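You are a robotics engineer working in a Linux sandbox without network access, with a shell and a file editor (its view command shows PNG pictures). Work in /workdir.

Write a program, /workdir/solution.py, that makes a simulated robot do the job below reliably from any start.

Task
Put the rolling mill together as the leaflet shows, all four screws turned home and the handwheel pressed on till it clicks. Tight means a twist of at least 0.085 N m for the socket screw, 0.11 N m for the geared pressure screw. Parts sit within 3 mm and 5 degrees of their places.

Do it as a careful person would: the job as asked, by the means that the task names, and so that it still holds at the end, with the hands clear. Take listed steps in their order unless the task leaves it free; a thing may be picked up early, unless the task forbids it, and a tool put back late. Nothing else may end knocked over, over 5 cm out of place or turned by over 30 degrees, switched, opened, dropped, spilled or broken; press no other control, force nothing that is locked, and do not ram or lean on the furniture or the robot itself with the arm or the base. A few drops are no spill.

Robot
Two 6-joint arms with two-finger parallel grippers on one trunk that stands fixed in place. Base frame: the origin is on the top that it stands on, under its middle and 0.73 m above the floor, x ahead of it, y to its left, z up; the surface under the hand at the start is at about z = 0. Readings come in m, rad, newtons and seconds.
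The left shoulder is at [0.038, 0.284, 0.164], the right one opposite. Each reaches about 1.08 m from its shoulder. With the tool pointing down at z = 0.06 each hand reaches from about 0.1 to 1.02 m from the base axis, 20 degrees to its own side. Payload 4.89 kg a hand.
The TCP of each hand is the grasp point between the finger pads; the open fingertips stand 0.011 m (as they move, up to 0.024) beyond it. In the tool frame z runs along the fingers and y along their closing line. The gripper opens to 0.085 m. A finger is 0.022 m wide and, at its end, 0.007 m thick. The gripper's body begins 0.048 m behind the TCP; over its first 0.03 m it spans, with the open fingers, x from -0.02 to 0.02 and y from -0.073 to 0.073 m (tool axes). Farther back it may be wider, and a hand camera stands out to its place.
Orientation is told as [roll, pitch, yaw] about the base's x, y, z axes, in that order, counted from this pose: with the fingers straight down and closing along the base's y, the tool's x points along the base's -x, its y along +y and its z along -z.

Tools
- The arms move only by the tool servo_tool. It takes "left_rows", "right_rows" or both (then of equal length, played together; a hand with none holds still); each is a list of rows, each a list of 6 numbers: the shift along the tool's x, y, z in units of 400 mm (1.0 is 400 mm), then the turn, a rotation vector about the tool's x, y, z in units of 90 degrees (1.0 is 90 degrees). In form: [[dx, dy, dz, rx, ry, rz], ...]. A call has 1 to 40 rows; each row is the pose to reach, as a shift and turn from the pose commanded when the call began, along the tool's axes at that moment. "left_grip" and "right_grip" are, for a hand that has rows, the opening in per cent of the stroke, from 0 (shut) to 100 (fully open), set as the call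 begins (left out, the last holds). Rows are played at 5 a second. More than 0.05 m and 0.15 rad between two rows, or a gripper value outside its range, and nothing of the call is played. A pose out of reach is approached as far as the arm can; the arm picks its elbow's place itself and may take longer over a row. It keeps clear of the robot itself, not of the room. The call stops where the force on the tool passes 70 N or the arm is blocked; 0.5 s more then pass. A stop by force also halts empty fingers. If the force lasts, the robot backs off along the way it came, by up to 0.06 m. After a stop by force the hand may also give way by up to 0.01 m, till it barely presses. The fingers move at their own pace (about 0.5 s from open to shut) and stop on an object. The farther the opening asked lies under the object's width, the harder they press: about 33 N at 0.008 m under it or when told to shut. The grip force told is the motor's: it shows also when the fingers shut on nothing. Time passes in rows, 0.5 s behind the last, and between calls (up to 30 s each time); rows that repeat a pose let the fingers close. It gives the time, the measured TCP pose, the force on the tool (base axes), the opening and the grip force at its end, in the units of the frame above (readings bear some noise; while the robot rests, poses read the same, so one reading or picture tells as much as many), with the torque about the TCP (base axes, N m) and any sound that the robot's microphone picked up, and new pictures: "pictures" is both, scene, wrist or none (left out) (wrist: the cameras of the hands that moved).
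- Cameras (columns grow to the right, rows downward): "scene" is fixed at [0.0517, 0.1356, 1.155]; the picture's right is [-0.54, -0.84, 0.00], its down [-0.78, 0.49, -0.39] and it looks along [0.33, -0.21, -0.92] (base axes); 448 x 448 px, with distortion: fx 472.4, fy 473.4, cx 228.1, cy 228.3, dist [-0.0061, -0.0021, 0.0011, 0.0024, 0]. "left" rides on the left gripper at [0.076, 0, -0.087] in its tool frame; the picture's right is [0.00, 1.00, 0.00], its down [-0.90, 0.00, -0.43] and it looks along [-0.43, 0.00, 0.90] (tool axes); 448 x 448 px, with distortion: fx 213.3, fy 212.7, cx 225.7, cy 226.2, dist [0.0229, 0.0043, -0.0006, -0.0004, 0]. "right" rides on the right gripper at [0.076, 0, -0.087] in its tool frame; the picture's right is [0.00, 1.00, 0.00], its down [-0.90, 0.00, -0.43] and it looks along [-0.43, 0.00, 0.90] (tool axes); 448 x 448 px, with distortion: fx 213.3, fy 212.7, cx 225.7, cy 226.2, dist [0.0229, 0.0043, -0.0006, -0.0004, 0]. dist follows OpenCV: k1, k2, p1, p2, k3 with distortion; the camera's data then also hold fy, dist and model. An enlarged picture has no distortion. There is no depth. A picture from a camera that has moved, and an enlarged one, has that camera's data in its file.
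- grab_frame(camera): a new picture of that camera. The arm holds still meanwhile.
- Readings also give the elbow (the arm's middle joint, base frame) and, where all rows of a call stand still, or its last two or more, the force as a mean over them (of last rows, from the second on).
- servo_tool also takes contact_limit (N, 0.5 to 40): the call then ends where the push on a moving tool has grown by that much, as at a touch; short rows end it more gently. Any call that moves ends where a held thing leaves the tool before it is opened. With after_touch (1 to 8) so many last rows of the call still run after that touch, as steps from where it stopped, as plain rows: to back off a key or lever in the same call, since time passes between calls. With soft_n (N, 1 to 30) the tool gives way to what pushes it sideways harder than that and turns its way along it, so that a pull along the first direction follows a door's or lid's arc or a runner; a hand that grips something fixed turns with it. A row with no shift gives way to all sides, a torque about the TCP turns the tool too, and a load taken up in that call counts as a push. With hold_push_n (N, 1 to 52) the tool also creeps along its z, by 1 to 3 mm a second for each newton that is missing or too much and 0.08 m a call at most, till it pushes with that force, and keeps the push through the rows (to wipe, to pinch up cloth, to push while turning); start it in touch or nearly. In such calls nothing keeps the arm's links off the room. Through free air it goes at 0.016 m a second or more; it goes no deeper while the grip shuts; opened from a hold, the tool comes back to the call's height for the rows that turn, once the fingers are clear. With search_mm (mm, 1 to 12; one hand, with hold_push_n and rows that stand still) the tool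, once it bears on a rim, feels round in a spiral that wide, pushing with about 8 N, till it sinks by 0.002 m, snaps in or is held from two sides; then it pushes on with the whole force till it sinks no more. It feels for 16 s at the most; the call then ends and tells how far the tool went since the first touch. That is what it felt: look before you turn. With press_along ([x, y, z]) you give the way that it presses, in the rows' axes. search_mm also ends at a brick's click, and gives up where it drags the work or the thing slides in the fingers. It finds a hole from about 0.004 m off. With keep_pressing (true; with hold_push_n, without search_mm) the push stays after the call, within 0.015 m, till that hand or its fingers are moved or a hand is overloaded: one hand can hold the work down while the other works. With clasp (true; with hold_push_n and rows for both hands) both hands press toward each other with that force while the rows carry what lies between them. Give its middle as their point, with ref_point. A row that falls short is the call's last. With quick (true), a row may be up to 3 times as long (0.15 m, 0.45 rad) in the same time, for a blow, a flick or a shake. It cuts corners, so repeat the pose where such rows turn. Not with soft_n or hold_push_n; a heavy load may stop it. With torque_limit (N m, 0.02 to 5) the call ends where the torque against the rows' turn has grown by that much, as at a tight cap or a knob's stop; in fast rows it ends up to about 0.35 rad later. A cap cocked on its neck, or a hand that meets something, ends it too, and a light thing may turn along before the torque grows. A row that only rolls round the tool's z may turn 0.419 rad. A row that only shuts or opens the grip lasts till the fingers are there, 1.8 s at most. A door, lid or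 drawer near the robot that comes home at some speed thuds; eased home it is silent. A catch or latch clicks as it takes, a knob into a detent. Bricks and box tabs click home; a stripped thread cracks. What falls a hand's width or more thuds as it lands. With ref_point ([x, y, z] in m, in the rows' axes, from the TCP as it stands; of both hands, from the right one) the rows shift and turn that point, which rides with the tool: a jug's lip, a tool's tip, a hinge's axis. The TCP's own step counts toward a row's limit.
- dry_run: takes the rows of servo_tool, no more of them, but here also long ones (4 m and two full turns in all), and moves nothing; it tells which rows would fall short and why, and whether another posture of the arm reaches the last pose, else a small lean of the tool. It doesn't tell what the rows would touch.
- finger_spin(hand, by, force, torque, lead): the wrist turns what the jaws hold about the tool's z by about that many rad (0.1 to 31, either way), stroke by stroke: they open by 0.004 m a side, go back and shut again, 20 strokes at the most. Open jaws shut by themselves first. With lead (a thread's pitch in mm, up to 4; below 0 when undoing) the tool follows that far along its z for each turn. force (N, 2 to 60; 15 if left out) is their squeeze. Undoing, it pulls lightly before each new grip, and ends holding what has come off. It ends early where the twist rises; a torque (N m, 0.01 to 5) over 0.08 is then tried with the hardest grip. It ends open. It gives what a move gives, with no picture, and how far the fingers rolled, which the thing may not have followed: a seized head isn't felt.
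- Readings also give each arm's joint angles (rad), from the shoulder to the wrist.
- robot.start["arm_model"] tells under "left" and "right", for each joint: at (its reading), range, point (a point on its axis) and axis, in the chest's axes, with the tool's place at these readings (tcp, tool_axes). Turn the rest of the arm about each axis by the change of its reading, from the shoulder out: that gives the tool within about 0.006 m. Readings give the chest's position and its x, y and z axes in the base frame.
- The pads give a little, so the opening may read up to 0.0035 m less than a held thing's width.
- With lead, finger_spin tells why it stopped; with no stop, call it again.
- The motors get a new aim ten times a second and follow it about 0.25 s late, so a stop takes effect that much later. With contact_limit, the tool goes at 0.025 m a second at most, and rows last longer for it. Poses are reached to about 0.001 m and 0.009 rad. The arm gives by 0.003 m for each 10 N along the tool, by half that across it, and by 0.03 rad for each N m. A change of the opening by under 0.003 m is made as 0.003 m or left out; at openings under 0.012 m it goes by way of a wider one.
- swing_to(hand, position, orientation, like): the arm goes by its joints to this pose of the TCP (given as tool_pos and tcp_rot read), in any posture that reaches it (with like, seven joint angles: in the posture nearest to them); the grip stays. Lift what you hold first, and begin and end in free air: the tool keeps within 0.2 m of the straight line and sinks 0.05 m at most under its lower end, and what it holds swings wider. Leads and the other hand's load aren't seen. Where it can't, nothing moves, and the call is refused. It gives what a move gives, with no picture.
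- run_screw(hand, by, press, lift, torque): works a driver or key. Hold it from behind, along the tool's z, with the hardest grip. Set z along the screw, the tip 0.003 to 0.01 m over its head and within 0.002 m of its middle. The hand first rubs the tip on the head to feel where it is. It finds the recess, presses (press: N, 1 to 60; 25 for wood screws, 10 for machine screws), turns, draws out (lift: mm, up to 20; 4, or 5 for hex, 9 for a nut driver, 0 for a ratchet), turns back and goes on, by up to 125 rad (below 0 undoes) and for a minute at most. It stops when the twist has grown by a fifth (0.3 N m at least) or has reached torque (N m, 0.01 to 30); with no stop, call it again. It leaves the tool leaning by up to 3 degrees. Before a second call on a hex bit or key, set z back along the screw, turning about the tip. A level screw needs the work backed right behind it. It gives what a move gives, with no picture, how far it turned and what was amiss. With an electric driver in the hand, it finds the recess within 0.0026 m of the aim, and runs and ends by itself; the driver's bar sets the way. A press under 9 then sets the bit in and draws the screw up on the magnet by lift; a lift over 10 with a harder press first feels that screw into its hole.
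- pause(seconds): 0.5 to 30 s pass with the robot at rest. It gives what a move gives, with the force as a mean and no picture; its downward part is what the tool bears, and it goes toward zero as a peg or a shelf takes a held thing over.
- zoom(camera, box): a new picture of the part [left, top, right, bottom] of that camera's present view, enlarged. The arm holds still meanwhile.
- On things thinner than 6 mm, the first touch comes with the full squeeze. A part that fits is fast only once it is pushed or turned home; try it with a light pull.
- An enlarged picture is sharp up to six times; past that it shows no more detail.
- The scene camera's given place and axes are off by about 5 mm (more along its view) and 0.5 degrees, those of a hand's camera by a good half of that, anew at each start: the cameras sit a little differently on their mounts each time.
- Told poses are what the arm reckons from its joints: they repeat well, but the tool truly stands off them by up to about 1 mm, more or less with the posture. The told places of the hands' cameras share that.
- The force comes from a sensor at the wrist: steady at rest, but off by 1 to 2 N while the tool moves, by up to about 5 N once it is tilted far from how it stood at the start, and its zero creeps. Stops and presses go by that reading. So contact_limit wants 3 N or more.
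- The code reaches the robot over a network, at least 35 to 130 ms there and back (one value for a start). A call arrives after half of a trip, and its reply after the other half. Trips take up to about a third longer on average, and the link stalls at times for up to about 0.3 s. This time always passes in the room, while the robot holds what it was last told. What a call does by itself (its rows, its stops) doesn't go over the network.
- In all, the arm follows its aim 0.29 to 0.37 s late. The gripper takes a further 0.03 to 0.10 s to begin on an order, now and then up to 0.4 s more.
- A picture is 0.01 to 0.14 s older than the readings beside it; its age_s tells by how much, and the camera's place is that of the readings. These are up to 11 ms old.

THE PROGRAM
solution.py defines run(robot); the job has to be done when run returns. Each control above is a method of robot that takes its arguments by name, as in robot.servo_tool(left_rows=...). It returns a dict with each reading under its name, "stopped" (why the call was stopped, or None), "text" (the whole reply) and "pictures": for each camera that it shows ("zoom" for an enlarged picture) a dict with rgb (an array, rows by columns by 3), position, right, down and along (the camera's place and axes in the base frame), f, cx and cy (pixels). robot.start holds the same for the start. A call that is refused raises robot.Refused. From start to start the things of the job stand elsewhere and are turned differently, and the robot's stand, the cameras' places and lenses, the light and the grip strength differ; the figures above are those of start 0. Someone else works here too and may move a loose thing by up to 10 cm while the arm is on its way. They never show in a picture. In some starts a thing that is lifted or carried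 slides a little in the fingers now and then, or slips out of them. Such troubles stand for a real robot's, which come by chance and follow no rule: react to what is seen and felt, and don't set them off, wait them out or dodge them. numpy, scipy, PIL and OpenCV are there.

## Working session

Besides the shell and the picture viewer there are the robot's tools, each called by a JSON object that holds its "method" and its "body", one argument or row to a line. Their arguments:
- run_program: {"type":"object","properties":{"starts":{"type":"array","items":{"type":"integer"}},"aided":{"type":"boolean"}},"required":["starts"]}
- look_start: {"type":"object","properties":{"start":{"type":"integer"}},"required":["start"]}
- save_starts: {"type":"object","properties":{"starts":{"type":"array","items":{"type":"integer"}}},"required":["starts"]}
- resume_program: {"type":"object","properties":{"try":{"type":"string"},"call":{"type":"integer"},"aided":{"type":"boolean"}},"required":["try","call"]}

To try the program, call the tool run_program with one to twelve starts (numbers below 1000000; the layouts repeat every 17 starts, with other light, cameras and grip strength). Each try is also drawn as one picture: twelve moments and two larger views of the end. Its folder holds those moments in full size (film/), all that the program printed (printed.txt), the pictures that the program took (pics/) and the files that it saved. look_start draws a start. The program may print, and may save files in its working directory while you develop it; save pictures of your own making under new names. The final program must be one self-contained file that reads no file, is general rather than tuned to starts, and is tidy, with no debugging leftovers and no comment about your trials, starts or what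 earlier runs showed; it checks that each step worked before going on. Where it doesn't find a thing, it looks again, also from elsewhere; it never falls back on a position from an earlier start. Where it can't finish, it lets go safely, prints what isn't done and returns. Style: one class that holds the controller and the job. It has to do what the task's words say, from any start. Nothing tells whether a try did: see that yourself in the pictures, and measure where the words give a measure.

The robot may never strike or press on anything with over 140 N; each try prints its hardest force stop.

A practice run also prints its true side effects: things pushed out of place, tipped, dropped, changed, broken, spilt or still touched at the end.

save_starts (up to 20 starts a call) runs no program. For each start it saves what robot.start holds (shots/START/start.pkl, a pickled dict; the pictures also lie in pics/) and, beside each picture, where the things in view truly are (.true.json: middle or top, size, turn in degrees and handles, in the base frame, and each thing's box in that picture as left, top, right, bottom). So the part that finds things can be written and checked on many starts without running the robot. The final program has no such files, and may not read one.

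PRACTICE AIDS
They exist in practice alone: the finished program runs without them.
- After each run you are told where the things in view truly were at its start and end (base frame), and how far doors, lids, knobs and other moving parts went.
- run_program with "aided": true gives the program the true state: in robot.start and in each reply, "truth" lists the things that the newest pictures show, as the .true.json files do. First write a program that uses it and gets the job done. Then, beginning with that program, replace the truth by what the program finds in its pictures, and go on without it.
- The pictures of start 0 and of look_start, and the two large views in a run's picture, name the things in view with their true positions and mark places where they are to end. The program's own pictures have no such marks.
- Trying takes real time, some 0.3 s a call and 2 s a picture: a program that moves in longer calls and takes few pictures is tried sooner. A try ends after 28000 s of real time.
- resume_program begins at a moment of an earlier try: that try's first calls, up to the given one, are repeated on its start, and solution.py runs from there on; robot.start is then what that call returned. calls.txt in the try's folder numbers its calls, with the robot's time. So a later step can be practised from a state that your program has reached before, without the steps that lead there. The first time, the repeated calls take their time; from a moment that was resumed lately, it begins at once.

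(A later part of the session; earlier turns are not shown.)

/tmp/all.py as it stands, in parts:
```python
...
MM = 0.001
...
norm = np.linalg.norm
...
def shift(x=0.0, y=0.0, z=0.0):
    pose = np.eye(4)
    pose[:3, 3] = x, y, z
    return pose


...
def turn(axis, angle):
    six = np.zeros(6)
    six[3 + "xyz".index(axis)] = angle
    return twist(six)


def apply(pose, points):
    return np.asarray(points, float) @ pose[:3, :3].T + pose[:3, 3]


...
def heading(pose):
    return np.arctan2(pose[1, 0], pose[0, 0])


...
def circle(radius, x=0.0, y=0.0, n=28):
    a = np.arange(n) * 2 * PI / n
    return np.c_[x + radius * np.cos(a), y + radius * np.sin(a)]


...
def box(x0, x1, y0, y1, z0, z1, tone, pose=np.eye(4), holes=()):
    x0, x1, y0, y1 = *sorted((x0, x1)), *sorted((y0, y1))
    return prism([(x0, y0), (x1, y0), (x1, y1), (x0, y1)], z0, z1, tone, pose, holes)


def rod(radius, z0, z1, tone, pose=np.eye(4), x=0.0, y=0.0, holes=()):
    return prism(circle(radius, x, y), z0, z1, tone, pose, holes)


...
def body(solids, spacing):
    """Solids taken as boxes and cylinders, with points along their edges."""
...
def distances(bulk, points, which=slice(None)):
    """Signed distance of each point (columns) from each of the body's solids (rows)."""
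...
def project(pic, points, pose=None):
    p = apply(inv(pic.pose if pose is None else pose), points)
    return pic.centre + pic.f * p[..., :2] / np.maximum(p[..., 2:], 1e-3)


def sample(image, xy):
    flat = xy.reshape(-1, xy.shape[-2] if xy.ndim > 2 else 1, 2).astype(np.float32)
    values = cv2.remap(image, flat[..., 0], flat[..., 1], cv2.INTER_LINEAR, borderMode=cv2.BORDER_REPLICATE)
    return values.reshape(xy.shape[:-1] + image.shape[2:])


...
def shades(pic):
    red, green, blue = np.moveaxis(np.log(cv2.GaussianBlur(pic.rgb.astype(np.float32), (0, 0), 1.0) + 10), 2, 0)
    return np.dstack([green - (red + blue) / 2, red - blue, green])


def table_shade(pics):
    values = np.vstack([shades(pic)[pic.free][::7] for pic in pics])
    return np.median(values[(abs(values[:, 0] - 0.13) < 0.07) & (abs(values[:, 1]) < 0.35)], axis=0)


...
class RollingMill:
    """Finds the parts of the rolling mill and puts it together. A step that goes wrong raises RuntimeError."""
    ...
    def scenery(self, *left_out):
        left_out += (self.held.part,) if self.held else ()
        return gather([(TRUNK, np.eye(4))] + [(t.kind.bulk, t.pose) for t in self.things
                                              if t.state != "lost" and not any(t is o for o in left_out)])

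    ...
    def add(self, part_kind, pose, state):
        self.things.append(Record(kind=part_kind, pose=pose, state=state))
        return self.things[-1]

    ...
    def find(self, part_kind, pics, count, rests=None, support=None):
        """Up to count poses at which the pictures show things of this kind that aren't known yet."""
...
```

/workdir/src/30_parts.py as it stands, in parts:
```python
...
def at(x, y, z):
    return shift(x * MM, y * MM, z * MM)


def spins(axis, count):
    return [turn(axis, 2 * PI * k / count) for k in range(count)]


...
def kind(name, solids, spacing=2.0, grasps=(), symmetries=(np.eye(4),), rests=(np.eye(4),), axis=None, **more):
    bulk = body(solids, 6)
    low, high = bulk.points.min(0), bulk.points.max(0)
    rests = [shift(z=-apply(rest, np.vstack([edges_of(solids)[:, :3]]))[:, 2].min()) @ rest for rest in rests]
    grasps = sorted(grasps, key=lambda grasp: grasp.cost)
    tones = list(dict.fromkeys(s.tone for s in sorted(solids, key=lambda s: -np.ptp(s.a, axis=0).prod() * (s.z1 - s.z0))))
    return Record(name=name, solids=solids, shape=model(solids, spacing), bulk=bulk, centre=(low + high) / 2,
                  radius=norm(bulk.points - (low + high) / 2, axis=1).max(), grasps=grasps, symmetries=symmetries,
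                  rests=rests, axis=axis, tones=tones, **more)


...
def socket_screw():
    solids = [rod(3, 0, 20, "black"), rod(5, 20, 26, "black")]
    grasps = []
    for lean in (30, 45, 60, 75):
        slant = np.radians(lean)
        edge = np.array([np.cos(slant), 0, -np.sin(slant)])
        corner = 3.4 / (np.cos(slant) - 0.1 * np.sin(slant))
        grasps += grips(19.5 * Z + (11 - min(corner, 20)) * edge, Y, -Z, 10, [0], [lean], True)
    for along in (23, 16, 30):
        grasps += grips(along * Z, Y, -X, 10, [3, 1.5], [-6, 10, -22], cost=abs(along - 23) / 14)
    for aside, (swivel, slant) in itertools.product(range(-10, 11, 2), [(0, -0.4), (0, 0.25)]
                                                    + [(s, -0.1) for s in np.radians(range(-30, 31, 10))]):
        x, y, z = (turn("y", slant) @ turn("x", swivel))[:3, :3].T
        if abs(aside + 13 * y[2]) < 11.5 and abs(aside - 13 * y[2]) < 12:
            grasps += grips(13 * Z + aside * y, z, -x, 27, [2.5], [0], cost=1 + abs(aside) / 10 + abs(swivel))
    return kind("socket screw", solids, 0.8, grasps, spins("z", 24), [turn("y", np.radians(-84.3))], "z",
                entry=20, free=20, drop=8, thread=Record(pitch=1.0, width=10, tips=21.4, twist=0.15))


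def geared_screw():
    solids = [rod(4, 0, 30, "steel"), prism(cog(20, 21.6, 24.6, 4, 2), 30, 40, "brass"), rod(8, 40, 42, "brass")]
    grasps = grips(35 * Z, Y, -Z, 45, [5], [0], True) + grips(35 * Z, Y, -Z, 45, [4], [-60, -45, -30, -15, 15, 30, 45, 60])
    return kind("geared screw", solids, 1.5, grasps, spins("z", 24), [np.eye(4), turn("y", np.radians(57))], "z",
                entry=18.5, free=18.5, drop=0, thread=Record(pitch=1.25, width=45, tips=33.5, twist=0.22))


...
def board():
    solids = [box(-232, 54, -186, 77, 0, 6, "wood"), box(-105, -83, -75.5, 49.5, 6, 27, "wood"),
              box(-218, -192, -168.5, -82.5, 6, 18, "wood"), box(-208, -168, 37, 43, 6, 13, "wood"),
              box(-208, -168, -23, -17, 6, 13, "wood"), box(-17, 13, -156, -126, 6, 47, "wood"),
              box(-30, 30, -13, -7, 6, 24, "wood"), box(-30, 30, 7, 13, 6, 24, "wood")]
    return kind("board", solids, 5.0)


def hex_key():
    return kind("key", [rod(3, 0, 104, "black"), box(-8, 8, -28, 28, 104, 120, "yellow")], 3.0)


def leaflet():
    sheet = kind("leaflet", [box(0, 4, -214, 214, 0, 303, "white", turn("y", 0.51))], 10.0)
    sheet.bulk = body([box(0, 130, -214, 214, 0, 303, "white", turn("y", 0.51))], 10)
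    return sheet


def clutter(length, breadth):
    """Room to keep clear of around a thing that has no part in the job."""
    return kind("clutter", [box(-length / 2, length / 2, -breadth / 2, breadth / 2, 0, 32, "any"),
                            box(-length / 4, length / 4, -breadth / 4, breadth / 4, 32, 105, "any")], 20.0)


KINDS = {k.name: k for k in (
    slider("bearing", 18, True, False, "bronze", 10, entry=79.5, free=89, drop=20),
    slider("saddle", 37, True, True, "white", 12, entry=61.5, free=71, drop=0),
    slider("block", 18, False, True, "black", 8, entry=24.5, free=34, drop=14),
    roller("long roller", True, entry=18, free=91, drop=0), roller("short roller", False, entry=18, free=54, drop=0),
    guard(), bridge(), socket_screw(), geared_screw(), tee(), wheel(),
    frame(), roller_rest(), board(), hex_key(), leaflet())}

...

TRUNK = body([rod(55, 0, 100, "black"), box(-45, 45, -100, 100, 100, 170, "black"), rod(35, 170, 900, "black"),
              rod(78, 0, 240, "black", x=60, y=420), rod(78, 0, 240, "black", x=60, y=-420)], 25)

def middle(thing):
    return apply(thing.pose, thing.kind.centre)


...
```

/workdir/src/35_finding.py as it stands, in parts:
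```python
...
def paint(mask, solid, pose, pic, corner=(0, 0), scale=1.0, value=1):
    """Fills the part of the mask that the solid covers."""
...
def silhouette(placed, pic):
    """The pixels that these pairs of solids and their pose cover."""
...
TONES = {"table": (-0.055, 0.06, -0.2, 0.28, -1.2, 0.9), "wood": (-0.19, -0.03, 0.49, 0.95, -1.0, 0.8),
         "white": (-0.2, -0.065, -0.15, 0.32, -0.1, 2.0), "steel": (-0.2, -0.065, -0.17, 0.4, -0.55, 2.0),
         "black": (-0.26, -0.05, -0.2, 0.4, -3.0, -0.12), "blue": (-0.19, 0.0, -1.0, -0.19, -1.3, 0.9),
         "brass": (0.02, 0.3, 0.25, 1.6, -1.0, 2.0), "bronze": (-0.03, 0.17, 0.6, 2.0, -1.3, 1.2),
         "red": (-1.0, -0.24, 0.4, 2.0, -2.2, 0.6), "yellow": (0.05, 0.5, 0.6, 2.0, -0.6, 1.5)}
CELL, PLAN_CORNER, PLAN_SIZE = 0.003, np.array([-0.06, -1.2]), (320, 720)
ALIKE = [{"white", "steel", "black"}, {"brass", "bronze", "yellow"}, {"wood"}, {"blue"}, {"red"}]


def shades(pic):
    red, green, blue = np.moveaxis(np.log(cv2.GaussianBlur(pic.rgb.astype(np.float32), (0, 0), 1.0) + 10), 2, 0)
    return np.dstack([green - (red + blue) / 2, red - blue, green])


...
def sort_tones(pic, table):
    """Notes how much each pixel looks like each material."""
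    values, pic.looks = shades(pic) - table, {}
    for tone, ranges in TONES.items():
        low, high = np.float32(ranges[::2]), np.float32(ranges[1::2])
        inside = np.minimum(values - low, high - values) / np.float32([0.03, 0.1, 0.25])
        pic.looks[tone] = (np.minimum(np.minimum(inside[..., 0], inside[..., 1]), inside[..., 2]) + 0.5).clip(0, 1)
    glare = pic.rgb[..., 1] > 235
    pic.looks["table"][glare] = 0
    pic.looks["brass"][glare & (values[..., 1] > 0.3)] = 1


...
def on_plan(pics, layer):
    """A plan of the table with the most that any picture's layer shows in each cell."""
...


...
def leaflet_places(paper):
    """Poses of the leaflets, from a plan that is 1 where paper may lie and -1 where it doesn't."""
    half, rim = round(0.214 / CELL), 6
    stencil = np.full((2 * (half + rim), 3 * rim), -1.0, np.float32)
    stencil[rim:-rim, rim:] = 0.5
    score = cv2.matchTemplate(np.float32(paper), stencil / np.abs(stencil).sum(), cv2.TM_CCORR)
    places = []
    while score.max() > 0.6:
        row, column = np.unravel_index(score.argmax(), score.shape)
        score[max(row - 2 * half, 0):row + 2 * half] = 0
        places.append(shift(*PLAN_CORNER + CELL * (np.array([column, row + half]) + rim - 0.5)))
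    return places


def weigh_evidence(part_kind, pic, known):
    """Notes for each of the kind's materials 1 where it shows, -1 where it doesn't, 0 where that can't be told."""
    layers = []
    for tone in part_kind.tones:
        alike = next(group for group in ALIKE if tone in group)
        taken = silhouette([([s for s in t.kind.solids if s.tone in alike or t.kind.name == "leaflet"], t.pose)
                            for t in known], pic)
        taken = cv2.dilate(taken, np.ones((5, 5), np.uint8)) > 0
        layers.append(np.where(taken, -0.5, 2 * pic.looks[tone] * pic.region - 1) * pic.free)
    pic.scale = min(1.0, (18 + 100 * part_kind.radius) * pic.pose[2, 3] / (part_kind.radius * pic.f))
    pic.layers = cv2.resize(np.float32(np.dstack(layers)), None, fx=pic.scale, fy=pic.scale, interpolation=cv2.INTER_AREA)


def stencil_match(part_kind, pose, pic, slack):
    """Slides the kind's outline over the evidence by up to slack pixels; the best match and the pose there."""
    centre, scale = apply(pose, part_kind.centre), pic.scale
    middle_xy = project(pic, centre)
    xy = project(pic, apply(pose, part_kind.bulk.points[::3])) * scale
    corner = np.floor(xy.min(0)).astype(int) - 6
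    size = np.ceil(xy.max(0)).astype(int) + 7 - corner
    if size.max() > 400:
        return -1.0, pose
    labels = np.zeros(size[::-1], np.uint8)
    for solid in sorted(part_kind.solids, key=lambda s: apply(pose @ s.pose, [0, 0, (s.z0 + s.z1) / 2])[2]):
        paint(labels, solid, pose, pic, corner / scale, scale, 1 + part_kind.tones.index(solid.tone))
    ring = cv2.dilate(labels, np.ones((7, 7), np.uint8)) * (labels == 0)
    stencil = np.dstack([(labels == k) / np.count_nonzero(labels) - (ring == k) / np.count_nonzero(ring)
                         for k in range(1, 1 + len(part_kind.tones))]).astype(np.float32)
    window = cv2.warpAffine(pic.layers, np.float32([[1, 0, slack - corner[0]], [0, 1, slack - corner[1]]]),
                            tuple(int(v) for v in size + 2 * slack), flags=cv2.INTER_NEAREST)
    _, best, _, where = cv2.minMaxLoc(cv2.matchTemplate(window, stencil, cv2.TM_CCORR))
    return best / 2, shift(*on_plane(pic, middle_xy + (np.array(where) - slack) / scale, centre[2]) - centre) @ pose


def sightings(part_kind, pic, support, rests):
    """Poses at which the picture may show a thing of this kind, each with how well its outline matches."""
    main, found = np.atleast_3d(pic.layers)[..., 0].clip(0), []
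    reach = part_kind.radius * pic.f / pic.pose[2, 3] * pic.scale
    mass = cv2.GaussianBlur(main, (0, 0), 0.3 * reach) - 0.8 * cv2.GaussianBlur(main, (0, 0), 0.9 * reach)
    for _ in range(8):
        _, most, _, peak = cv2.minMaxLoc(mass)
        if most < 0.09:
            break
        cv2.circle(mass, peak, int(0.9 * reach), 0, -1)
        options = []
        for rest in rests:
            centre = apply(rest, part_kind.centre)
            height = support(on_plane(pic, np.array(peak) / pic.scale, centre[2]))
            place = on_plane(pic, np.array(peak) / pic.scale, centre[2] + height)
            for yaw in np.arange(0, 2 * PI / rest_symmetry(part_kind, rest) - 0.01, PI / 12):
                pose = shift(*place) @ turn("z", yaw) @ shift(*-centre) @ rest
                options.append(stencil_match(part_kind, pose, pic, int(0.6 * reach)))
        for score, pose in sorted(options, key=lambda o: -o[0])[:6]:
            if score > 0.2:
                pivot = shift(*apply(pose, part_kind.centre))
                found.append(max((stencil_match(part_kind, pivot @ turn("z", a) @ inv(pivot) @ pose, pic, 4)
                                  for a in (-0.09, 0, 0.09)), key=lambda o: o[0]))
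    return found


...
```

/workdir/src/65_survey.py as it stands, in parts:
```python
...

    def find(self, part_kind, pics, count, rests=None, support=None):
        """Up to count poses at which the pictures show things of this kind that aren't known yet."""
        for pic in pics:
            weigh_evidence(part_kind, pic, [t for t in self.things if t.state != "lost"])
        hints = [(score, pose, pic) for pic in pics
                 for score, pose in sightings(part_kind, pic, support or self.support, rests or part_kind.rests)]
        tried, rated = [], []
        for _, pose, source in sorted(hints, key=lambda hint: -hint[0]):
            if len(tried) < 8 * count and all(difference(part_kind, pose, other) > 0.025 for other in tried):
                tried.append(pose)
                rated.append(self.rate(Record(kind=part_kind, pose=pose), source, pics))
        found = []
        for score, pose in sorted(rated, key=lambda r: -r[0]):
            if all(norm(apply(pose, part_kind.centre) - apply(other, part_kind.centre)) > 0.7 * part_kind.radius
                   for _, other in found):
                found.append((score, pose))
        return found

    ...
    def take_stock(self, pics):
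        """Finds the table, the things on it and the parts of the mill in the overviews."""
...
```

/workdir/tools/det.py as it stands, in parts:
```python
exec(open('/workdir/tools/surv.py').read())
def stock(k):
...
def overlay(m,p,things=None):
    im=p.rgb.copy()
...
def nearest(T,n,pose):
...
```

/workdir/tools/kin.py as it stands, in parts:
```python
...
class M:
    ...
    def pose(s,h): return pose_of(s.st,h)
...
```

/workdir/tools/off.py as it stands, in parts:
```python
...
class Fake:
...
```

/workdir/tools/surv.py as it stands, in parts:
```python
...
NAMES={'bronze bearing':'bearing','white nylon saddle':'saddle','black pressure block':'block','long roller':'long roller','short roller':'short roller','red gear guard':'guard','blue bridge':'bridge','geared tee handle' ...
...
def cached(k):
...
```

View /workdir/v/a.png

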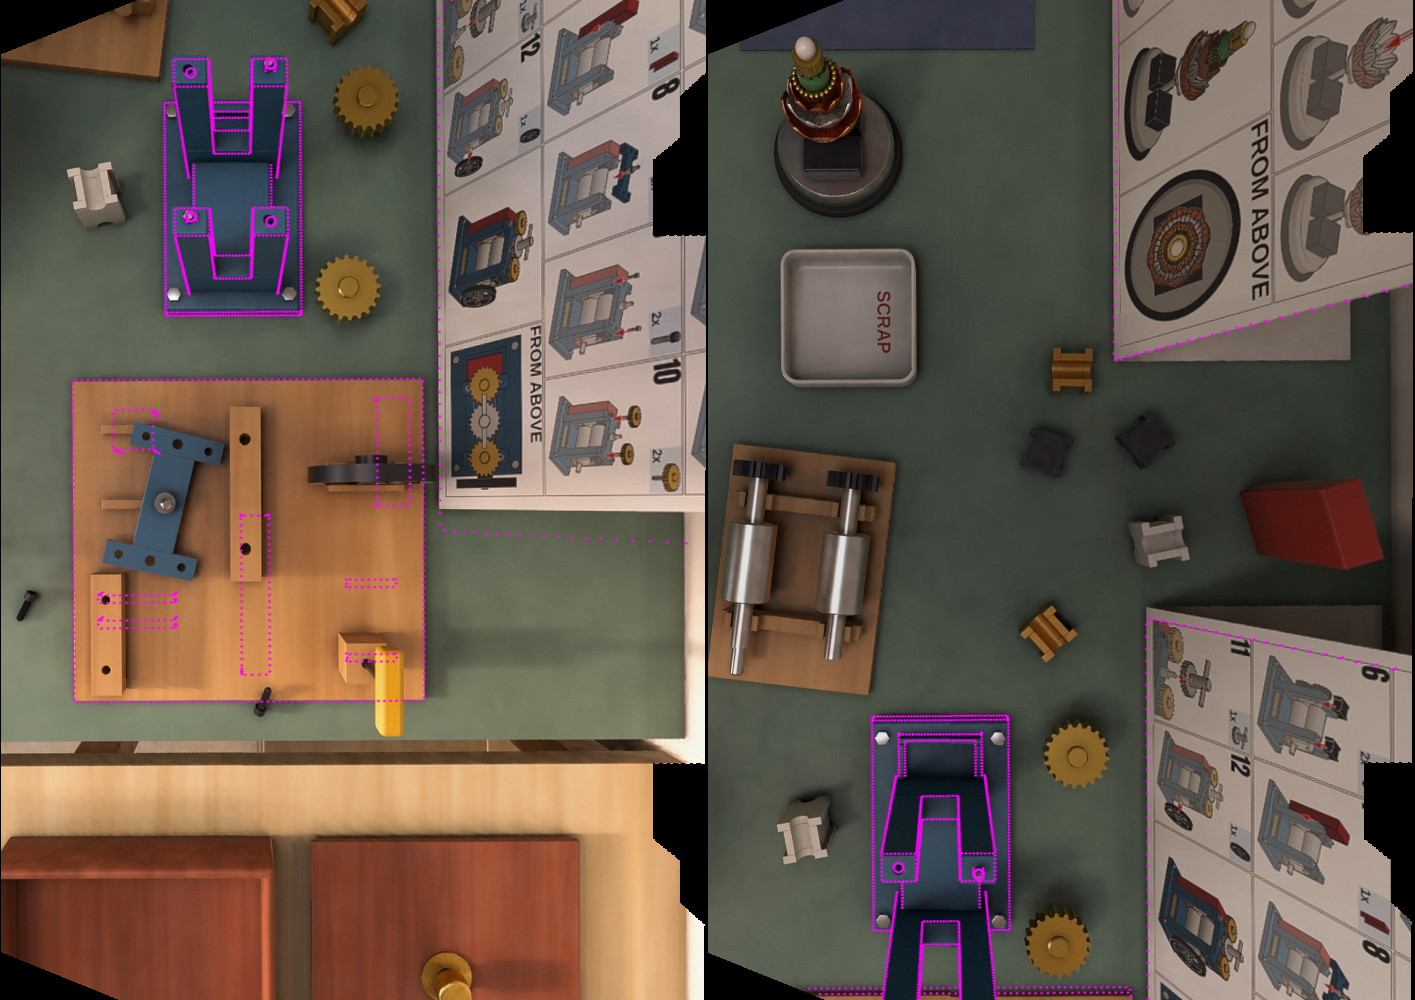

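```bash
cd /workdir && python - <<'E'
s=open('src/30_parts.py').read()
s=s.replace('''              box(-30, 30, -13, -7, 6, 24, "wood"), box(-30, 30, 7, 13, 6, 24, "wood")]
''','''              box(-30, 30, -13, -7, 6, 24, "wood"), box(-30, 30, 7, 13, 6, 24, "wood"),
              box(-10, 6, -169, -113, 108, 124, "yellow"), rod(3, 47, 108, "any", x=-2, y=-141)]
''')
i=s.index('def hex_key'); j=s.index('def leaflet')
s=s[:i]+s[j:]
s=s.replace("board(), hex_key(), leaflet()","board(), leaflet()")
s=s.replace('''    tones = list(dict.fromkeys(s.tone for s in sorted(solids, key=lambda s: -np.ptp(s.a, axis=0).prod() * (s.z1 - s.z0))))
''','''    largest = sorted(solids, key=lambda s: -np.ptp(s.a, axis=0).prod() * (s.z1 - s.z0))
    tones = list(dict.fromkeys(s.tone for s in largest if s.tone != "any"))
''')
open('src/30_parts.py','w').write(s)
s=open('src/35_finding.py').read()
i=s.index('    labels = np.zeros(size[::-1]'); j=s.index('    window = cv2.warpAffine')
s=s[:i]+'''    labels = np.zeros(size[::-1], np.uint8)
    for solid in sorted(part_kind.solids, key=lambda s: apply(pose @ s.pose, [0, 0, (s.z0 + s.z1) / 2])[2]):
        if solid.tone in part_kind.tones:
            paint(labels, solid, pose, pic, corner / scale, scale, 1 + part_kind.tones.index(solid.tone))
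    layers = []
    for k in range(1, 1 + len(part_kind.tones)):
        inside = labels == k
        ring = (cv2.dilate(np.uint8(inside), np.ones((7, 7), np.uint8)) > 0) & (labels == 0)
        layers.append((inside / max(inside.sum(), 1) - ring / max(ring.sum(), 1)) * np.sqrt(inside.sum()))
    stencil = np.float32(np.dstack(layers) / np.abs(layers).sum())
'''+s[j:]
s=s.replace("return best / 2, shift(","return best, shift(")
open('src/35_finding.py','w').write(s)
E
cat > /tmp/a.py <<'E'
exec(open('/workdir/tools/det.py').read())
m,P,pics=None,None,None
m,P,T=stock(10); pics=P
paper = on_plan(pics, lambda pic: 1) * (1 - 2 * np.maximum(m.bare, on_plan(pics, lambda pic: pic.looks["wood"])))
print([p[:2,3]*1000 for p in leaflet_places(paper)],[t.pose[:2,3]*1000 for t in m.things])
Image.fromarray(cv2.resize(np.uint8((paper[::-1]+1)*127),None,fx=1.5,fy=1.5)).save('/workdir/v/a.png')
E
time python /tmp/a.py 2>&1 | sed 's/np.float64//g'
```

```text
[array([523.5, 226.5]), array([ 547.5, -409.5])] [array([522.42, 230.76]), array([ 547.42, -410.46])]
real	0m2.779s
user	0m2.517s
sys	0m0.504s
```

View /workdir/v/a.png

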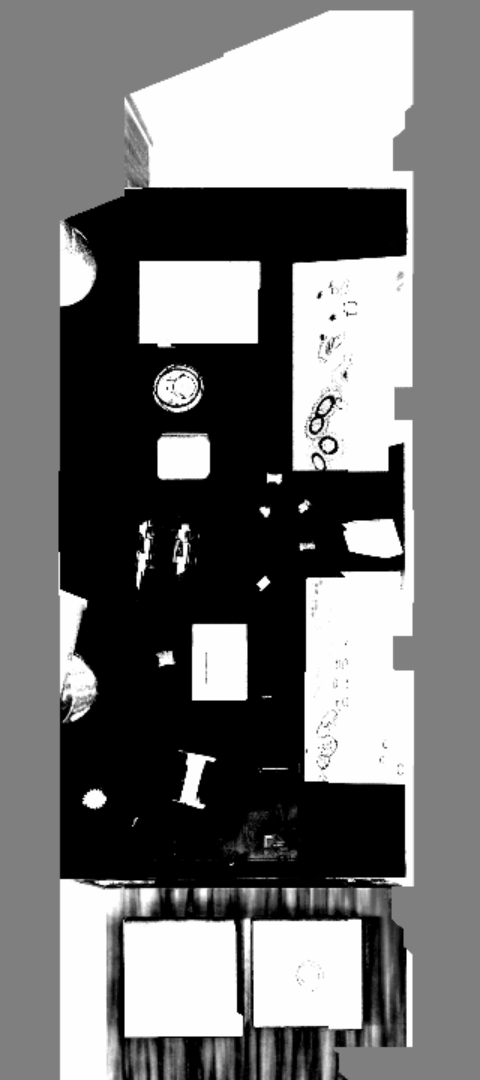

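```bash
cd /workdir && sed -i 's/-214, 214/-211, 211/g' src/30_parts.py && sed -i 's/half, rim = round(0.214 \/ CELL), 6/half, rim = round(0.207 \/ CELL), 6/' src/35_finding.py && cat > tools/dettest.py <<'E'
exec(open('/workdir/tools/det.py').read())
ORDER=[('frame',1),('board',1),('rest',1),('long roller',1),('short roller',1),('wheel',1),('bridge',1),('guard',1),('geared screw',2),('bearing',2),('saddle',2),('tee',1),('block',2),('socket screw',2)]
for k in map(int,sys.argv[1:]):
    m,P,T=stock(k); t0=time.time(); out=[]
    for n,c in ORDER:
        f=m.find(KINDS[n],P,c,support=(lambda p:m.table+0.013) if 'roller' in n else None)
        s=''
        for i,(sc,p) in enumerate(f[:c+1]):
            d,t=nearest(T,n,p)
            if i<c:
                m.add(KINDS[n],p,'loose')
                s+=' %.2f'%sc+('' if d<0.009 or t is None else '!%.0f'%(d*1000))
                if n=='board' and abs(heading(p))>1: s+='FLIP'
            else: s+='(%.2f)'%sc
        if len(f)<c: s+=' MISSING'
        out.append(n[:6]+s)
    print(k,'%.0fs'%(time.time()-t0),' | '.join(out),flush=True)
    for i,p in enumerate(P): Image.fromarray(overlay(m,p)).save(f'/tmp/ov{k}_{i}.jpg',quality=92)
E
export OMP_NUM_THREADS=1 OPENBLAS_NUM_THREADS=1; (python tools/dettest.py 0 1 2 3 > /tmp/o1 2>&1 &  python tools/dettest.py 4 5 6 10 > /tmp/o2 2>&1; wait); cat /tmp/o1 /tmp/o2
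```

```text
0 37s frame 0.62 | board 0.54 | rest 0.52 | long r 0.56(0.50) | short  0.54(0.23) | wheel 0.40!10(0.28) | bridge 0.67(0.08) | guard 0.74 | geared 0.65 0.48(0.34) | bearin 0.60 0.53!9 | saddle 0.63 0.62(0.31) | tee 0.57 | block 0.66 0.52 | socket 0.66 0.47(0.30)
1 44s frame 0.55(0.22) | board 0.42 | rest 0.43 | long r 0.46!74(0.44) | short  0.49!71(0.25) | wheel 0.37!1017(0.24) | bridge 0.65!10(0.16) | guard 0.60(0.06) | geared 0.67 0.64 | bearin 0.64 0.61 | saddle 0.60 0.56(0.37) | tee 0.45(0.25) | block 0.51 0.49(0.25) | socket 0.45!943 0.33!91(0.30)
2 46s frame 0.62 | board 0.51 | rest 0.47 | long r 0.50!71(0.47) | short  0.50!71(0.21) | wheel 0.35(0.30) | bridge 0.56(0.11) | guard 0.67(0.16) | geared 0.65 0.64 | bearin 0.66 0.63 | saddle 0.64 0.62(0.31) | tee 0.58 | block 0.64 0.59 | socket 0.61 0.34!423(0.34)
3 38s frame 0.61 | board 0.48 | rest 0.43 | long r 0.44!72(0.42) | short  0.51!72(0.22) | wheel 0.37(0.25) | bridge 0.69(0.15) | guard 0.70 | geared 0.66 0.66 | bearin 0.67 0.58 | saddle 0.62 0.59(0.34) | tee 0.62(0.12) | block 0.61 0.56 | socket 0.53 0.48(0.33)
4 36s frame 0.56 | board 0.52 | rest 0.46 | long r 0.51(0.45) | short  0.53(0.25) | wheel 0.46(0.27) | bridge 0.66(0.14) | guard 0.57(0.07) | geared 0.74 0.63 | bearin 0.63 0.59 | saddle 0.56 0.16!291(0.16) | tee 0.55(0.24) | block 0.59 0.57 | socket 0.49 0.46!14(0.39)
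5 38s frame 0.52 | board 0.46 | rest 0.48 | long r 0.52(0.49) | short  0.52(0.31) | wheel 0.48(0.27) | bridge 0.52(0.08) | guard 0.65 | geared 0.67 0.46(0.28) | bearin 0.66 0.65 | saddle 0.65 0.60(0.40) | tee 0.52(0.41) | block 0.61 0.58 | socket 0.58 0.55(0.42)
6 48s frame 0.63(0.26) | board 0.57 | rest 0.45 | long r 0.57(0.52) | short  0.57(0.18) | wheel 0.43(0.30) | bridge 0.68(0.18) | guard 0.68 | geared 0.61!9 0.26!25(0.22) | bearin 0.69 0.63 | saddle 0.61 0.51(0.35) | tee 0.57 | block 0.57 0.47(0.27) | socket 0.59 0.53(0.35)
10 43s frame 0.60 | board 0.54 | rest 0.46 | long r 0.58(0.52) | short  0.57(0.26) | wheel 0.43(0.36) | bridge 0.54(0.14) | guard 0.62(0.34) | geared 0.68 0.66(0.38) | bearin 0.69 0.62 | saddle 0.62 0.54(0.39) | tee 0.57(0.25) | block 0.64 0.63(0.41) | socket 0.65 0.41(0.39)
```

```bash
cd /workdir && cat > tools/crop.py <<'E'
exec(open('/workdir/tools/det.py').read())
# crop.py k:name[:index] ...
rows=[]
for a in sys.argv[1:]:
    k,n,*ix=a.split(':'); P,T=cached(int(k))
    L=[t for t in T if NAMES.get(t['name'],'').startswith(n)]
    for t in ([L[int(ix[0])]] if ix else L):
        c=np.array(t['centre']); ims=[]
        for i in sorted(range(len(P)),key=lambda i:norm(P[i].pose[:3,3]-c))[:3]:
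            im=np.array(Image.open(f'/tmp/ov{k}_{i}.jpg')); x,y=project(P[i],c); h=45
            im=cv2.warpAffine(im,np.float32([[2,0,(h-x)*2],[0,2,(h-y)*2]]),(4*h,4*h),flags=cv2.INTER_CUBIC); ims.append(im)
        cv2.putText(ims[0],f"{k} {(c*1000).round().astype(int).tolist()} t{t['tilt']}",(2,12),0,0.42,(255,255,0),1,cv2.LINE_AA)
        rows.append(np.hstack(ims))
while len(rows)%3: rows.append(rows[0]*0)
Image.fromarray(np.vstack([np.hstack(rows[i:i+3]) for i in range(0,len(rows),3)])).save('/workdir/v/a.png')
E
python tools/crop.py 1:socket 2:socket 6:geared 4:socket 10:socket 0:socket
```

```text
(no output)
```

View /workdir/v/a.png

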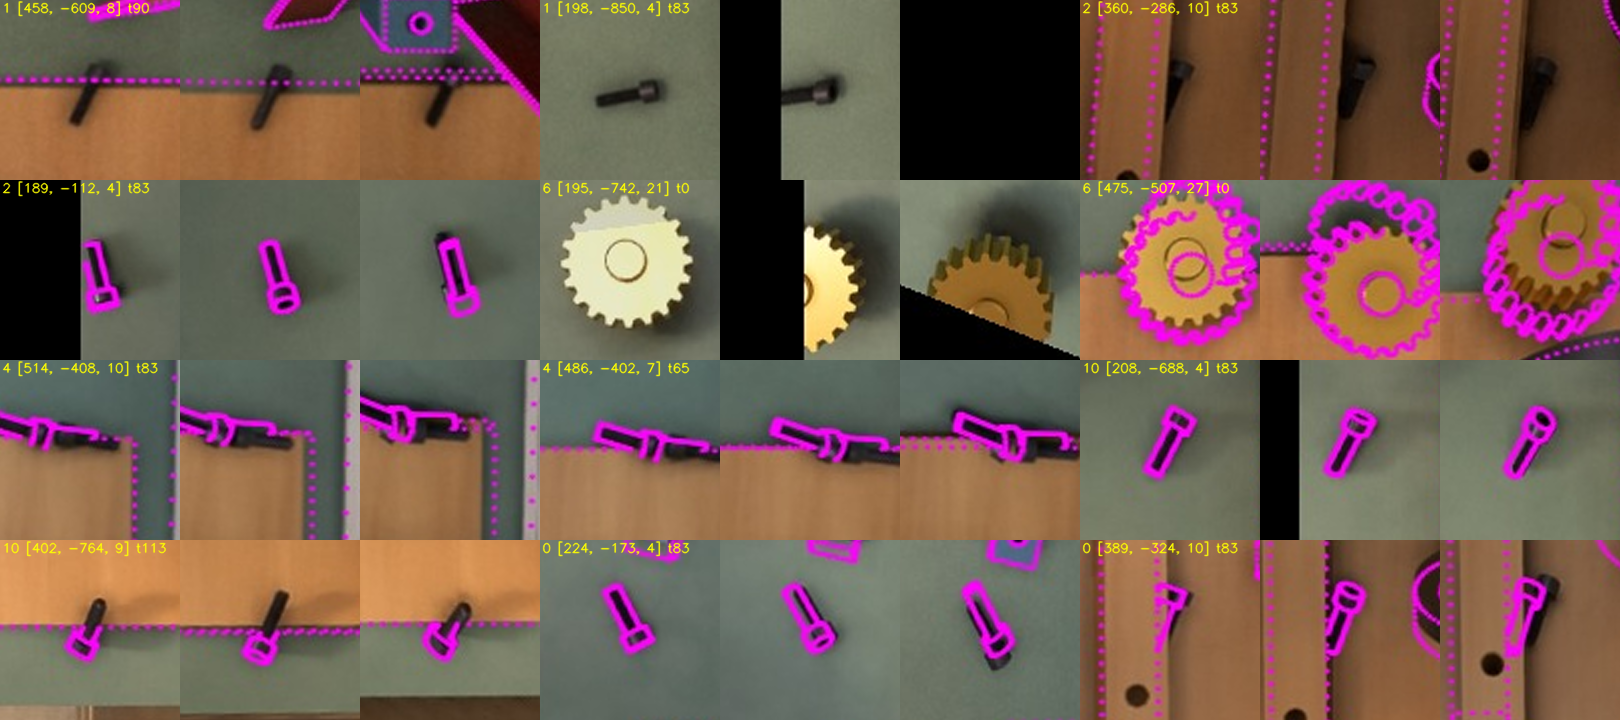

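```bash
cd /workdir && cat > /tmp/a.py <<'E'
exec(open('/workdir/tools/det.py').read())
import collections
V=collections.defaultdict(list)
for k in range(17):
    P,T=cached(k); tb=table_shade(P); S=[shades(p)-tb for p in P]
    for t in T:
        n=NAMES.get(t['name'])
        if n not in('geared screw','tee','socket screw','block'): continue
        c=np.array(t['centre'])
        if n=='geared screw' and t['tilt']<5: pts=c+np.c_[circle(.015,n=12),np.full(12,.019)]
        elif n=='tee' and t['tilt']<5: pts=c+np.c_[circle(.016,n=12),np.full(12,-.011)]
        elif n=='block': pts=c+np.c_[circle(.005,n=12),np.full(12,.009)]
        else: continue
        for p,s in zip(P,S):
            xy=project(p,pts).astype(int)
            if (xy<0).any() or (xy>=p.rgb.shape[1::-1]).any() or not p.free[xy[:,1],xy[:,0]].all() or norm((p.pose[:3,3]-c)[:2])>0.3: continue
            V[n].append(np.r_[k,np.median(s[xy[:,1],xy[:,0]],0),np.median(p.rgb[xy[:,1],xy[:,0]],0)])
for n,v in V.items():
    v=np.array(v); print(n,len(v)); print(np.percentile(v[:,1:4],[0,5,50,95,100],axis=0).T)
    if n!='block': print(v[v[:,5]>190])
E
python /tmp/a.py
```

```text
block 65
[[-0.19 -0.18 -0.17 -0.15 -0.15]
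 [-0.16 -0.1  -0.04  0.04  0.13]
 [-1.01 -0.88 -0.57 -0.09  0.15]]
tee 25
[[-0.14 -0.14 -0.13 -0.11 -0.1 ]
 [-0.05 -0.02  0.07  0.22  0.23]
 [-0.53 -0.    0.27  0.83  0.95]]
[[  0.    -0.12  -0.02   0.54 197.5  192.5  197.5 ]
 [  3.    -0.13   0.03   0.67 214.5  213.   219.  ]
 [  6.    -0.13  -0.02   0.72 229.   221.   221.5 ]
 [  7.    -0.11  -0.01   0.8  204.   200.5  197.  ]
 [  8.    -0.1    0.02   0.95 255.   255.   255.  ]
 [ 15.    -0.11  -0.05   0.83 218.5  204.5  203.  ]
 [ 16.    -0.13   0.01   0.8  233.   229.5  235.5 ]]
geared screw 55
[[-0.14 -0.02  0.13  0.15  0.17]
 [ 0.04  0.14  0.99  1.08  1.13]
 [-0.57 -0.05  0.25  0.83  0.95]]
[[  0.    -0.03   0.14   0.83 254.5  250.   212.  ]
 [  1.     0.17   0.83   0.81 243.   198.5   87.5 ]
 [  3.     0.14   0.67   0.87 255.   240.   130.  ]
 [  4.     0.12   0.6    0.83 246.   237.   143.5 ]
 [  5.     0.14   0.81   0.6  225.   202.5  106.  ]
 [  5.    -0.11   0.08   0.67 217.   217.   216.  ]
 [  6.    -0.02   0.14   0.8  232.   232.   189.  ]
 [  9.     0.12   0.61   0.77 255.   230.5  129.  ]
 [  9.     0.14   0.55   0.82 255.   243.5  137.  ]
 [ 13.     0.15   0.64   0.95 255.   235.5  122.  ]]
```

```bash
cd /workdir && python - <<'E'
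s=open('src/35_finding.py').read()
s=s.replace('''    glare = pic.rgb[..., 1] > 235
    pic.looks["table"][glare] = 0
    pic.looks["brass"][glare & (values[..., 1] > 0.3)] = 1
''','''    pic.looks["table"][pic.rgb[..., 1] > 235] = 0
    pic.looks["brass"] = np.maximum(pic.looks["brass"], pic.looks["glaring brass"])
    darker = cv2.morphologyEx(values[..., 2], cv2.MORPH_BLACKHAT, cv2.getStructuringElement(cv2.MORPH_ELLIPSE, (21, 21)))
    pic.looks["dark"] = ((darker - 0.15) / 0.35).clip(0, 1) * (1 - np.maximum(pic.looks["table"], pic.looks["wood"]) * 0.7)
''')
s=s.replace('''"yellow": (0.05, 0.5, 0.6, 2.0, -0.6, 1.5)}''','''"yellow": (0.05, 0.5, 0.6, 2.0, -0.6, 1.5),
         "glaring brass": (-0.07, 0.3, 0.08, 1.6, 0.6, 2.0)}''')
s=s.replace('''"steel": (-0.2, -0.065, -0.17, 0.4, -0.55, 2.0)''','''"steel": (-0.2, -0.065, -0.17, 0.4, -0.8, 2.0)''')
i=s.index('ALIKE = ['); j=s.index('def shades')
s=s[:i]+'''MISTAKEN_FOR = {"wood": {"wood"}, "blue": {"blue"}, "red": {"red"}, "dark": set(TONES) - {"wood"} | {"dark"},
                **dict.fromkeys(("white", "steel", "black"), {"white", "steel", "black", "dark"}),
                **dict.fromkeys(("brass", "bronze", "yellow"), {"brass", "bronze", "yellow"})}


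'''+s[j:]
s=s.replace('''        alike = next(group for group in ALIKE if tone in group)
        taken = silhouette([([s for s in t.kind.solids if s.tone in alike or t.kind.name == "leaflet"], t.pose)
                            for t in known], pic)
''','''        taken = silhouette([([s for s in t.kind.solids if s.tone in MISTAKEN_FOR[tone] | {"mixed"}], t.pose)
                            for t in known] + [(TRUNK_SOLIDS, np.eye(4))], pic)
''')
s=s.replace("for _ in range(8):\n        _, most","for _ in range(10):\n        _, most")
s=s.replace('''def weigh_evidence''','''def clutter_places(unexplained):
    """Poses and sizes (mm) of the large patches on a plan of what covers the table."""
    patches = cv2.morphologyEx(np.uint8(unexplained > 0.5), cv2.MORPH_CLOSE, np.ones((3, 3), np.uint8))
    patches = cv2.morphologyEx(patches, cv2.MORPH_OPEN, cv2.getStructuringElement(cv2.MORPH_ELLIPSE, (23, 23)))
    boxes = [cv2.minAreaRect(c) for c in cv2.findContours(patches, cv2.RETR_EXTERNAL, cv2.CHAIN_APPROX_SIMPLE)[0]]
    return [(shift(*PLAN_CORNER + CELL * np.array(centre)) @ turn("z", np.radians(angle)), np.add(size, 2) * CELL / MM)
            for centre, size, angle in boxes]


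def weigh_evidence''')
open('src/35_finding.py','w').write(s)
s=open('src/30_parts.py').read()
s=s.replace('''solids = [rod(3, 0, 20, "black"), rod(5, 20, 26, "black")]''','''solids = [rod(3, 0, 20, "dark"), rod(5, 20, 26, "dark")]''')
s=s.replace('303, "white", turn','303, "mixed", turn').replace('breadth / 2, 0, 32, "any")','breadth / 2, 0, 32, "mixed")')
s=s.replace('rod(3, 47, 108, "any", x=-2, y=-141)','rod(3, 47, 108, "mixed", x=-2, y=-141)').replace('''if s.tone != "any"))''','''if s.tone not in ("mixed", "air")))''').replace('32, 105, "any")','32, 105, "air")')
i=s.index('TRUNK = body'); j=s.index('def middle')
s=s[:i]+'''TRUNK_SOLIDS = [rod(55, 0, 100, "mixed"), box(-45, 45, -100, 100, 100, 170, "mixed"), rod(35, 170, 900, "air"),
                rod(78, 0, 240, "mixed", x=60, y=420), rod(78, 0, 240, "mixed", x=60, y=-420)]
TRUNK = body(TRUNK_SOLIDS, 25)


'''+s[j:]
open('src/30_parts.py','w').write(s)
s=open('src/65_survey.py').read()
s=s.replace('"any"','"air"')
s=s.rstrip()+'''
        for name in ("frame", "board", "rest"):
            self.enter(name, pics, 1, "fixed")
        self.frame = self.thing("frame")
        self.enter("short roller", pics, 2, support=lambda point: self.table + 13 * MM)
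        rollers = [t for t in self.things if t.kind.name == "short roller"]
        min(rollers, key=lambda t: self.bare_at(apply(t.pose, -77 * MM * Y), pics)).kind = KINDS["long roller"]
        for name in ("bridge", "guard"):
            self.enter(name, pics, 1)
        self.note_clutter(pics)
        self.enter("wheel", pics, 1, hints=[self.thing("board").pose @ at(0, 0, 53) @ s for s in spins("z", 2)])
        for name, count in (("geared screw", 2), ("bearing", 2), ("saddle", 2), ("tee", 1), ("block", 2), ("socket screw", 2)):
            self.enter(name, pics, count)

    def thing(self, name):
        return next(t for t in self.things if t.kind.name == name)

    def bare_at(self, point, pics):
        """How much the pictures show only table or wood at this point."""
        seen = [sample(np.float32(np.dstack([np.maximum(pic.looks["table"], pic.looks["wood"]), np.ones_like(pic.free)]))
                       * pic.free[..., None], project(pic, [point]))[0] for pic in pics]
        return np.sum(seen, 0)[0] / (np.sum(seen, 0)[1] + 0.01)

    def note_clutter(self, pics):
        known = [(t.kind.solids, t.pose) for t in self.things] + [(TRUNK_SOLIDS, np.eye(4))]
        in_view = on_plan(pics, lambda pic: 1 - silhouette(known, pic))
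        on_table = cv2.fillConvexPoly(np.zeros_like(in_view), np.int32((self.outline - PLAN_CORNER) / CELL), 1.0)
        for pose, size in clutter_places(in_view * on_table * (1 - self.bare)):
            if distances(self.scenery(), pose[None, :3, 3]).min() > 0.05:
                self.add(clutter(*size), pose, "fixed")

    def enter(self, name, pics, count, state="loose", **how):
        for score, pose in self.find(KINDS[name], pics, count, **how)[:count]:
            if score > 0.25:
                self.add(KINDS[name], pose, state)
'''
s=s.replace("def find(self, part_kind, pics, count, rests=None, support=None):","def find(self, part_kind, pics, count, rests=None, support=None, hints=()):")
s=s.replace('''        hints = [(score, pose, pic) for pic in pics
                 for score, pose in sightings(part_kind, pic, support or self.support, rests or part_kind.rests)]
''','''        hints = [(1.0, pose, min(pics, key=lambda p: norm(p.pose[:3, 3] - pose[:3, 3]))) for pose in hints]
        hints += [(score, pose, pic) for pic in pics
                  for score, pose in sightings(part_kind, pic, support or self.support, rests or part_kind.rests)]
''')
open('src/65_survey.py','w').write(s)
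E
cat > tools/dettest.py <<'E'
exec(open('/workdir/tools/det.py').read())
F=RollingMill.find
def find(m,kd,P,c,**how):
    f=F(m,kd,P,c,**how); s=''; n=kd.name
    for i,(sc,p) in enumerate(f[:c+1]):
        d,t=nearest(T,n,p)
        if 'roller' in n: d=min(d,nearest(T,'long roller',p)[0])
        if i<c:
            s+=' %.0f'%(sc*100)+('' if d<0.01 or t is None else '!%.0f'%(d*1000))
            if n in('board','wheel','frame') and abs(heading(p))>1: s+='FLIP'
        else: s+='(%.0f)'%(sc*100)
    if len(f)<c: s+=' MISSING'
    out.append(n[:3]+s); return f
RollingMill.find=find
for k in sys.argv[1:]:
    k=int(k); P,T=cached(k); m=RollingMill(Fake(0)); t0=time.time(); out=[]; m.take_stock(P)
    d=nearest(T,'long roller',m.thing('long roller').pose)[0]
    print(k,'%.0fs'%(time.time()-t0),' '.join(out),'LONG!'*int(d>0.02),'clut',sum(t.kind.name=='clutter' for t in m.things),flush=True)
    for i,p in enumerate(P): Image.fromarray(overlay(m,p)).save(f'/tmp/ov{k}_{i}.jpg',quality=92)
    pickle.dump(([(t.kind.name if t.kind.name!='clutter' else tuple(t.kind.bulk.halves[0,:2]*2000),t.pose,t.state) for t in m.things],m.wall,m.bare,m.outline),open(f'/tmp/st{k}.pkl','wb'))
E
cat > tools/det2.sh <<'E'
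export OMP_NUM_THREADS=1 OPENBLAS_NUM_THREADS=1 OPENCV_FOR_THREADS_NUM=1; A=(); B=(); i=0
for k in "$@"; do if ((i++%2)); then B+=($k); else A+=($k); fi; done
python /workdir/tools/dettest.py ${A[@]} > /tmp/o1 2>&1 & python /workdir/tools/dettest.py ${B[@]} > /tmp/o2 2>&1; wait; cat /tmp/o1 /tmp/o2 | sort -n -s
E
bash tools/det2.sh 0 1 2 3 4 5 6 7 8 9 10 11 12 13 14 15 16
```

```text
0 35s fra 62 boa 54 res 52 sho 57 54(23) bri 67(8) gua 74 whe 38(28) gea 68 65(34) bea 60 53 sad 63 62 tee 58 blo 66 52 soc 66 53(43)  clut 3
1 38s fra 55(22) boa 42 res 43 sho 50 49(27) bri 65!10(16) gua 60(6) whe 38(37) gea 67 64 bea 64 61 sad 60 56(37) tee 45(22) blo 51 49(25) soc 55 46(37)  clut 3
2 35s fra 62 boa 51 res 47 sho 55 50(23) bri 56(12) gua 67(16) whe 36(30) gea 65 64 bea 66 63 sad 64 62(31) tee 58 blo 64 60 soc 59 52(41)  clut 3
3 35s fra 61 boa 48 res 43 sho 51 51(22) bri 68(15) gua 70 whe 36(25) gea 66 66 bea 67 58 sad 62 59(34) tee 62(12) blo 61 56 soc 54 50(36)  clut 3
4 36s fra 56 boa 52 res 46 sho 54 52(26) bri 66(14) gua 57(7) whe 46(27) gea 74 63 bea 63 59 sad 56 30!471 tee 21!1284(21) blo 59 56 soc 52 46(39)  clut 3
5 37s fra 52 boa 46 res 48 sho 54 52(31) bri 52(14) gua 65 whe 47(27) gea 67 54 bea 66 65 sad 65 60(40) tee 52(37) blo 61 58 soc 55 55(39)  clut 3
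6 38s fra 63(26) boa 57 res 45 sho 57 57(22) bri 68(18) gua 68 whe 43(30) gea 61 54(26) bea 69 63 sad 61 51(35) tee 57 blo 57 47 soc 63 57(43)  clut 3
7 36s fra 57 boa 51 res 51(7) sho 57 54(23) bri 47(8) gua 73(39) whe 31(27) gea 66 31!25 bea 67 60 sad 64 59(29) tee 57(21) blo 52!11 23!608(21) soc 51 48(39)  clut 3
8 38s fra 61 boa 52 res 46 sho 57 51(23) bri 58(15) gua 68(20) whe 35(30) gea 66 65 bea 65 62 sad 66 65(34) tee 58 blo 64 62 soc 63 62(33)  clut 3
9 36s fra 59 boa 55 res 50 sho 55 54(25) bri 63(14) gua 53 whe 37(22) gea 65 59(35) bea 63 58 sad 64 61(34) tee 59 blo 62 61 soc 64 62(39)  clut 3
10 40s fra 60 boa 54 res 46 sho 57 56(26) bri 54(14) gua 62(34) whe 43(36) gea 68 66(34) bea 69 62 sad 62 54(39) tee 57(25) blo 64 63(41) soc 65 43(37)  clut 3
11 39s fra 60 boa 47 res 34(10) sho 54 48(24) bri 51!13(8) gua 65(28) whe 35(27) gea 68 65(37) bea 66 60 sad 64 61(29) tee 50 blo 64 61 soc 64 62(39)  clut 3
12 39s fra 64 boa 51 res 50 sho 55 55(25) bri 67(15) gua 66!11(20) whe 32(24) gea 67 63(32) bea 65 64 sad 66!12 63(24) tee 23!343(18) blo 65 65(22) soc 61 59(42)  clut 3
13 49s fra 60 boa 47 res 48 sho 54 46(23) bri 49(15) gua 65 whe 33(28) gea 68 66 bea 65 64 sad 66 39(29) tee 45 blo 62 58 soc 58 57(37)  clut 3
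14 41s fra 60 boa 53 res 42 sho 57 48(22) bri 67(16) gua 63(35) whe 41(25) gea 55 27!25(23) bea 67 65 sad 65 64(35) tee 54(22) blo 61 56(17) soc 56 54(37)  clut 3
15 44s fra 60 boa 48 res 45 sho 58 50(25) bri 57(16) gua 65(16) whe 32(26) gea 67 66(36) bea 68 65 sad 62 61(31) tee 57 blo 61 46(22) soc 62 60(42)  clut 3
16 45s fra 57 boa 49 res 47 sho 54 52(33) bri 56(16) gua 66 whe 35(24) gea 65 57(40) bea 64 58 sad 61 60(33) tee 58(12) blo 63 63 soc 55 51(39)  clut 3
```

```bash
cd /workdir && sed -i 's/h=45/h=int(os.environ.get("H",45))/; s/np.float32(\[\[2,0,(h-x)\*2\],\[0,2,(h-y)\*2\]\]),(4\*h,4\*h)/np.float32([[90\/h,0,(h-x)*90\/h],[0,90\/h,(h-y)*90\/h]]),(180,180)/' tools/crop.py && H=80 python tools/crop.py 4:tee 7:geared 7:block 12:tee 14:geared 13:saddle 11:bridge 12:guard
```

```text
(no output)
```

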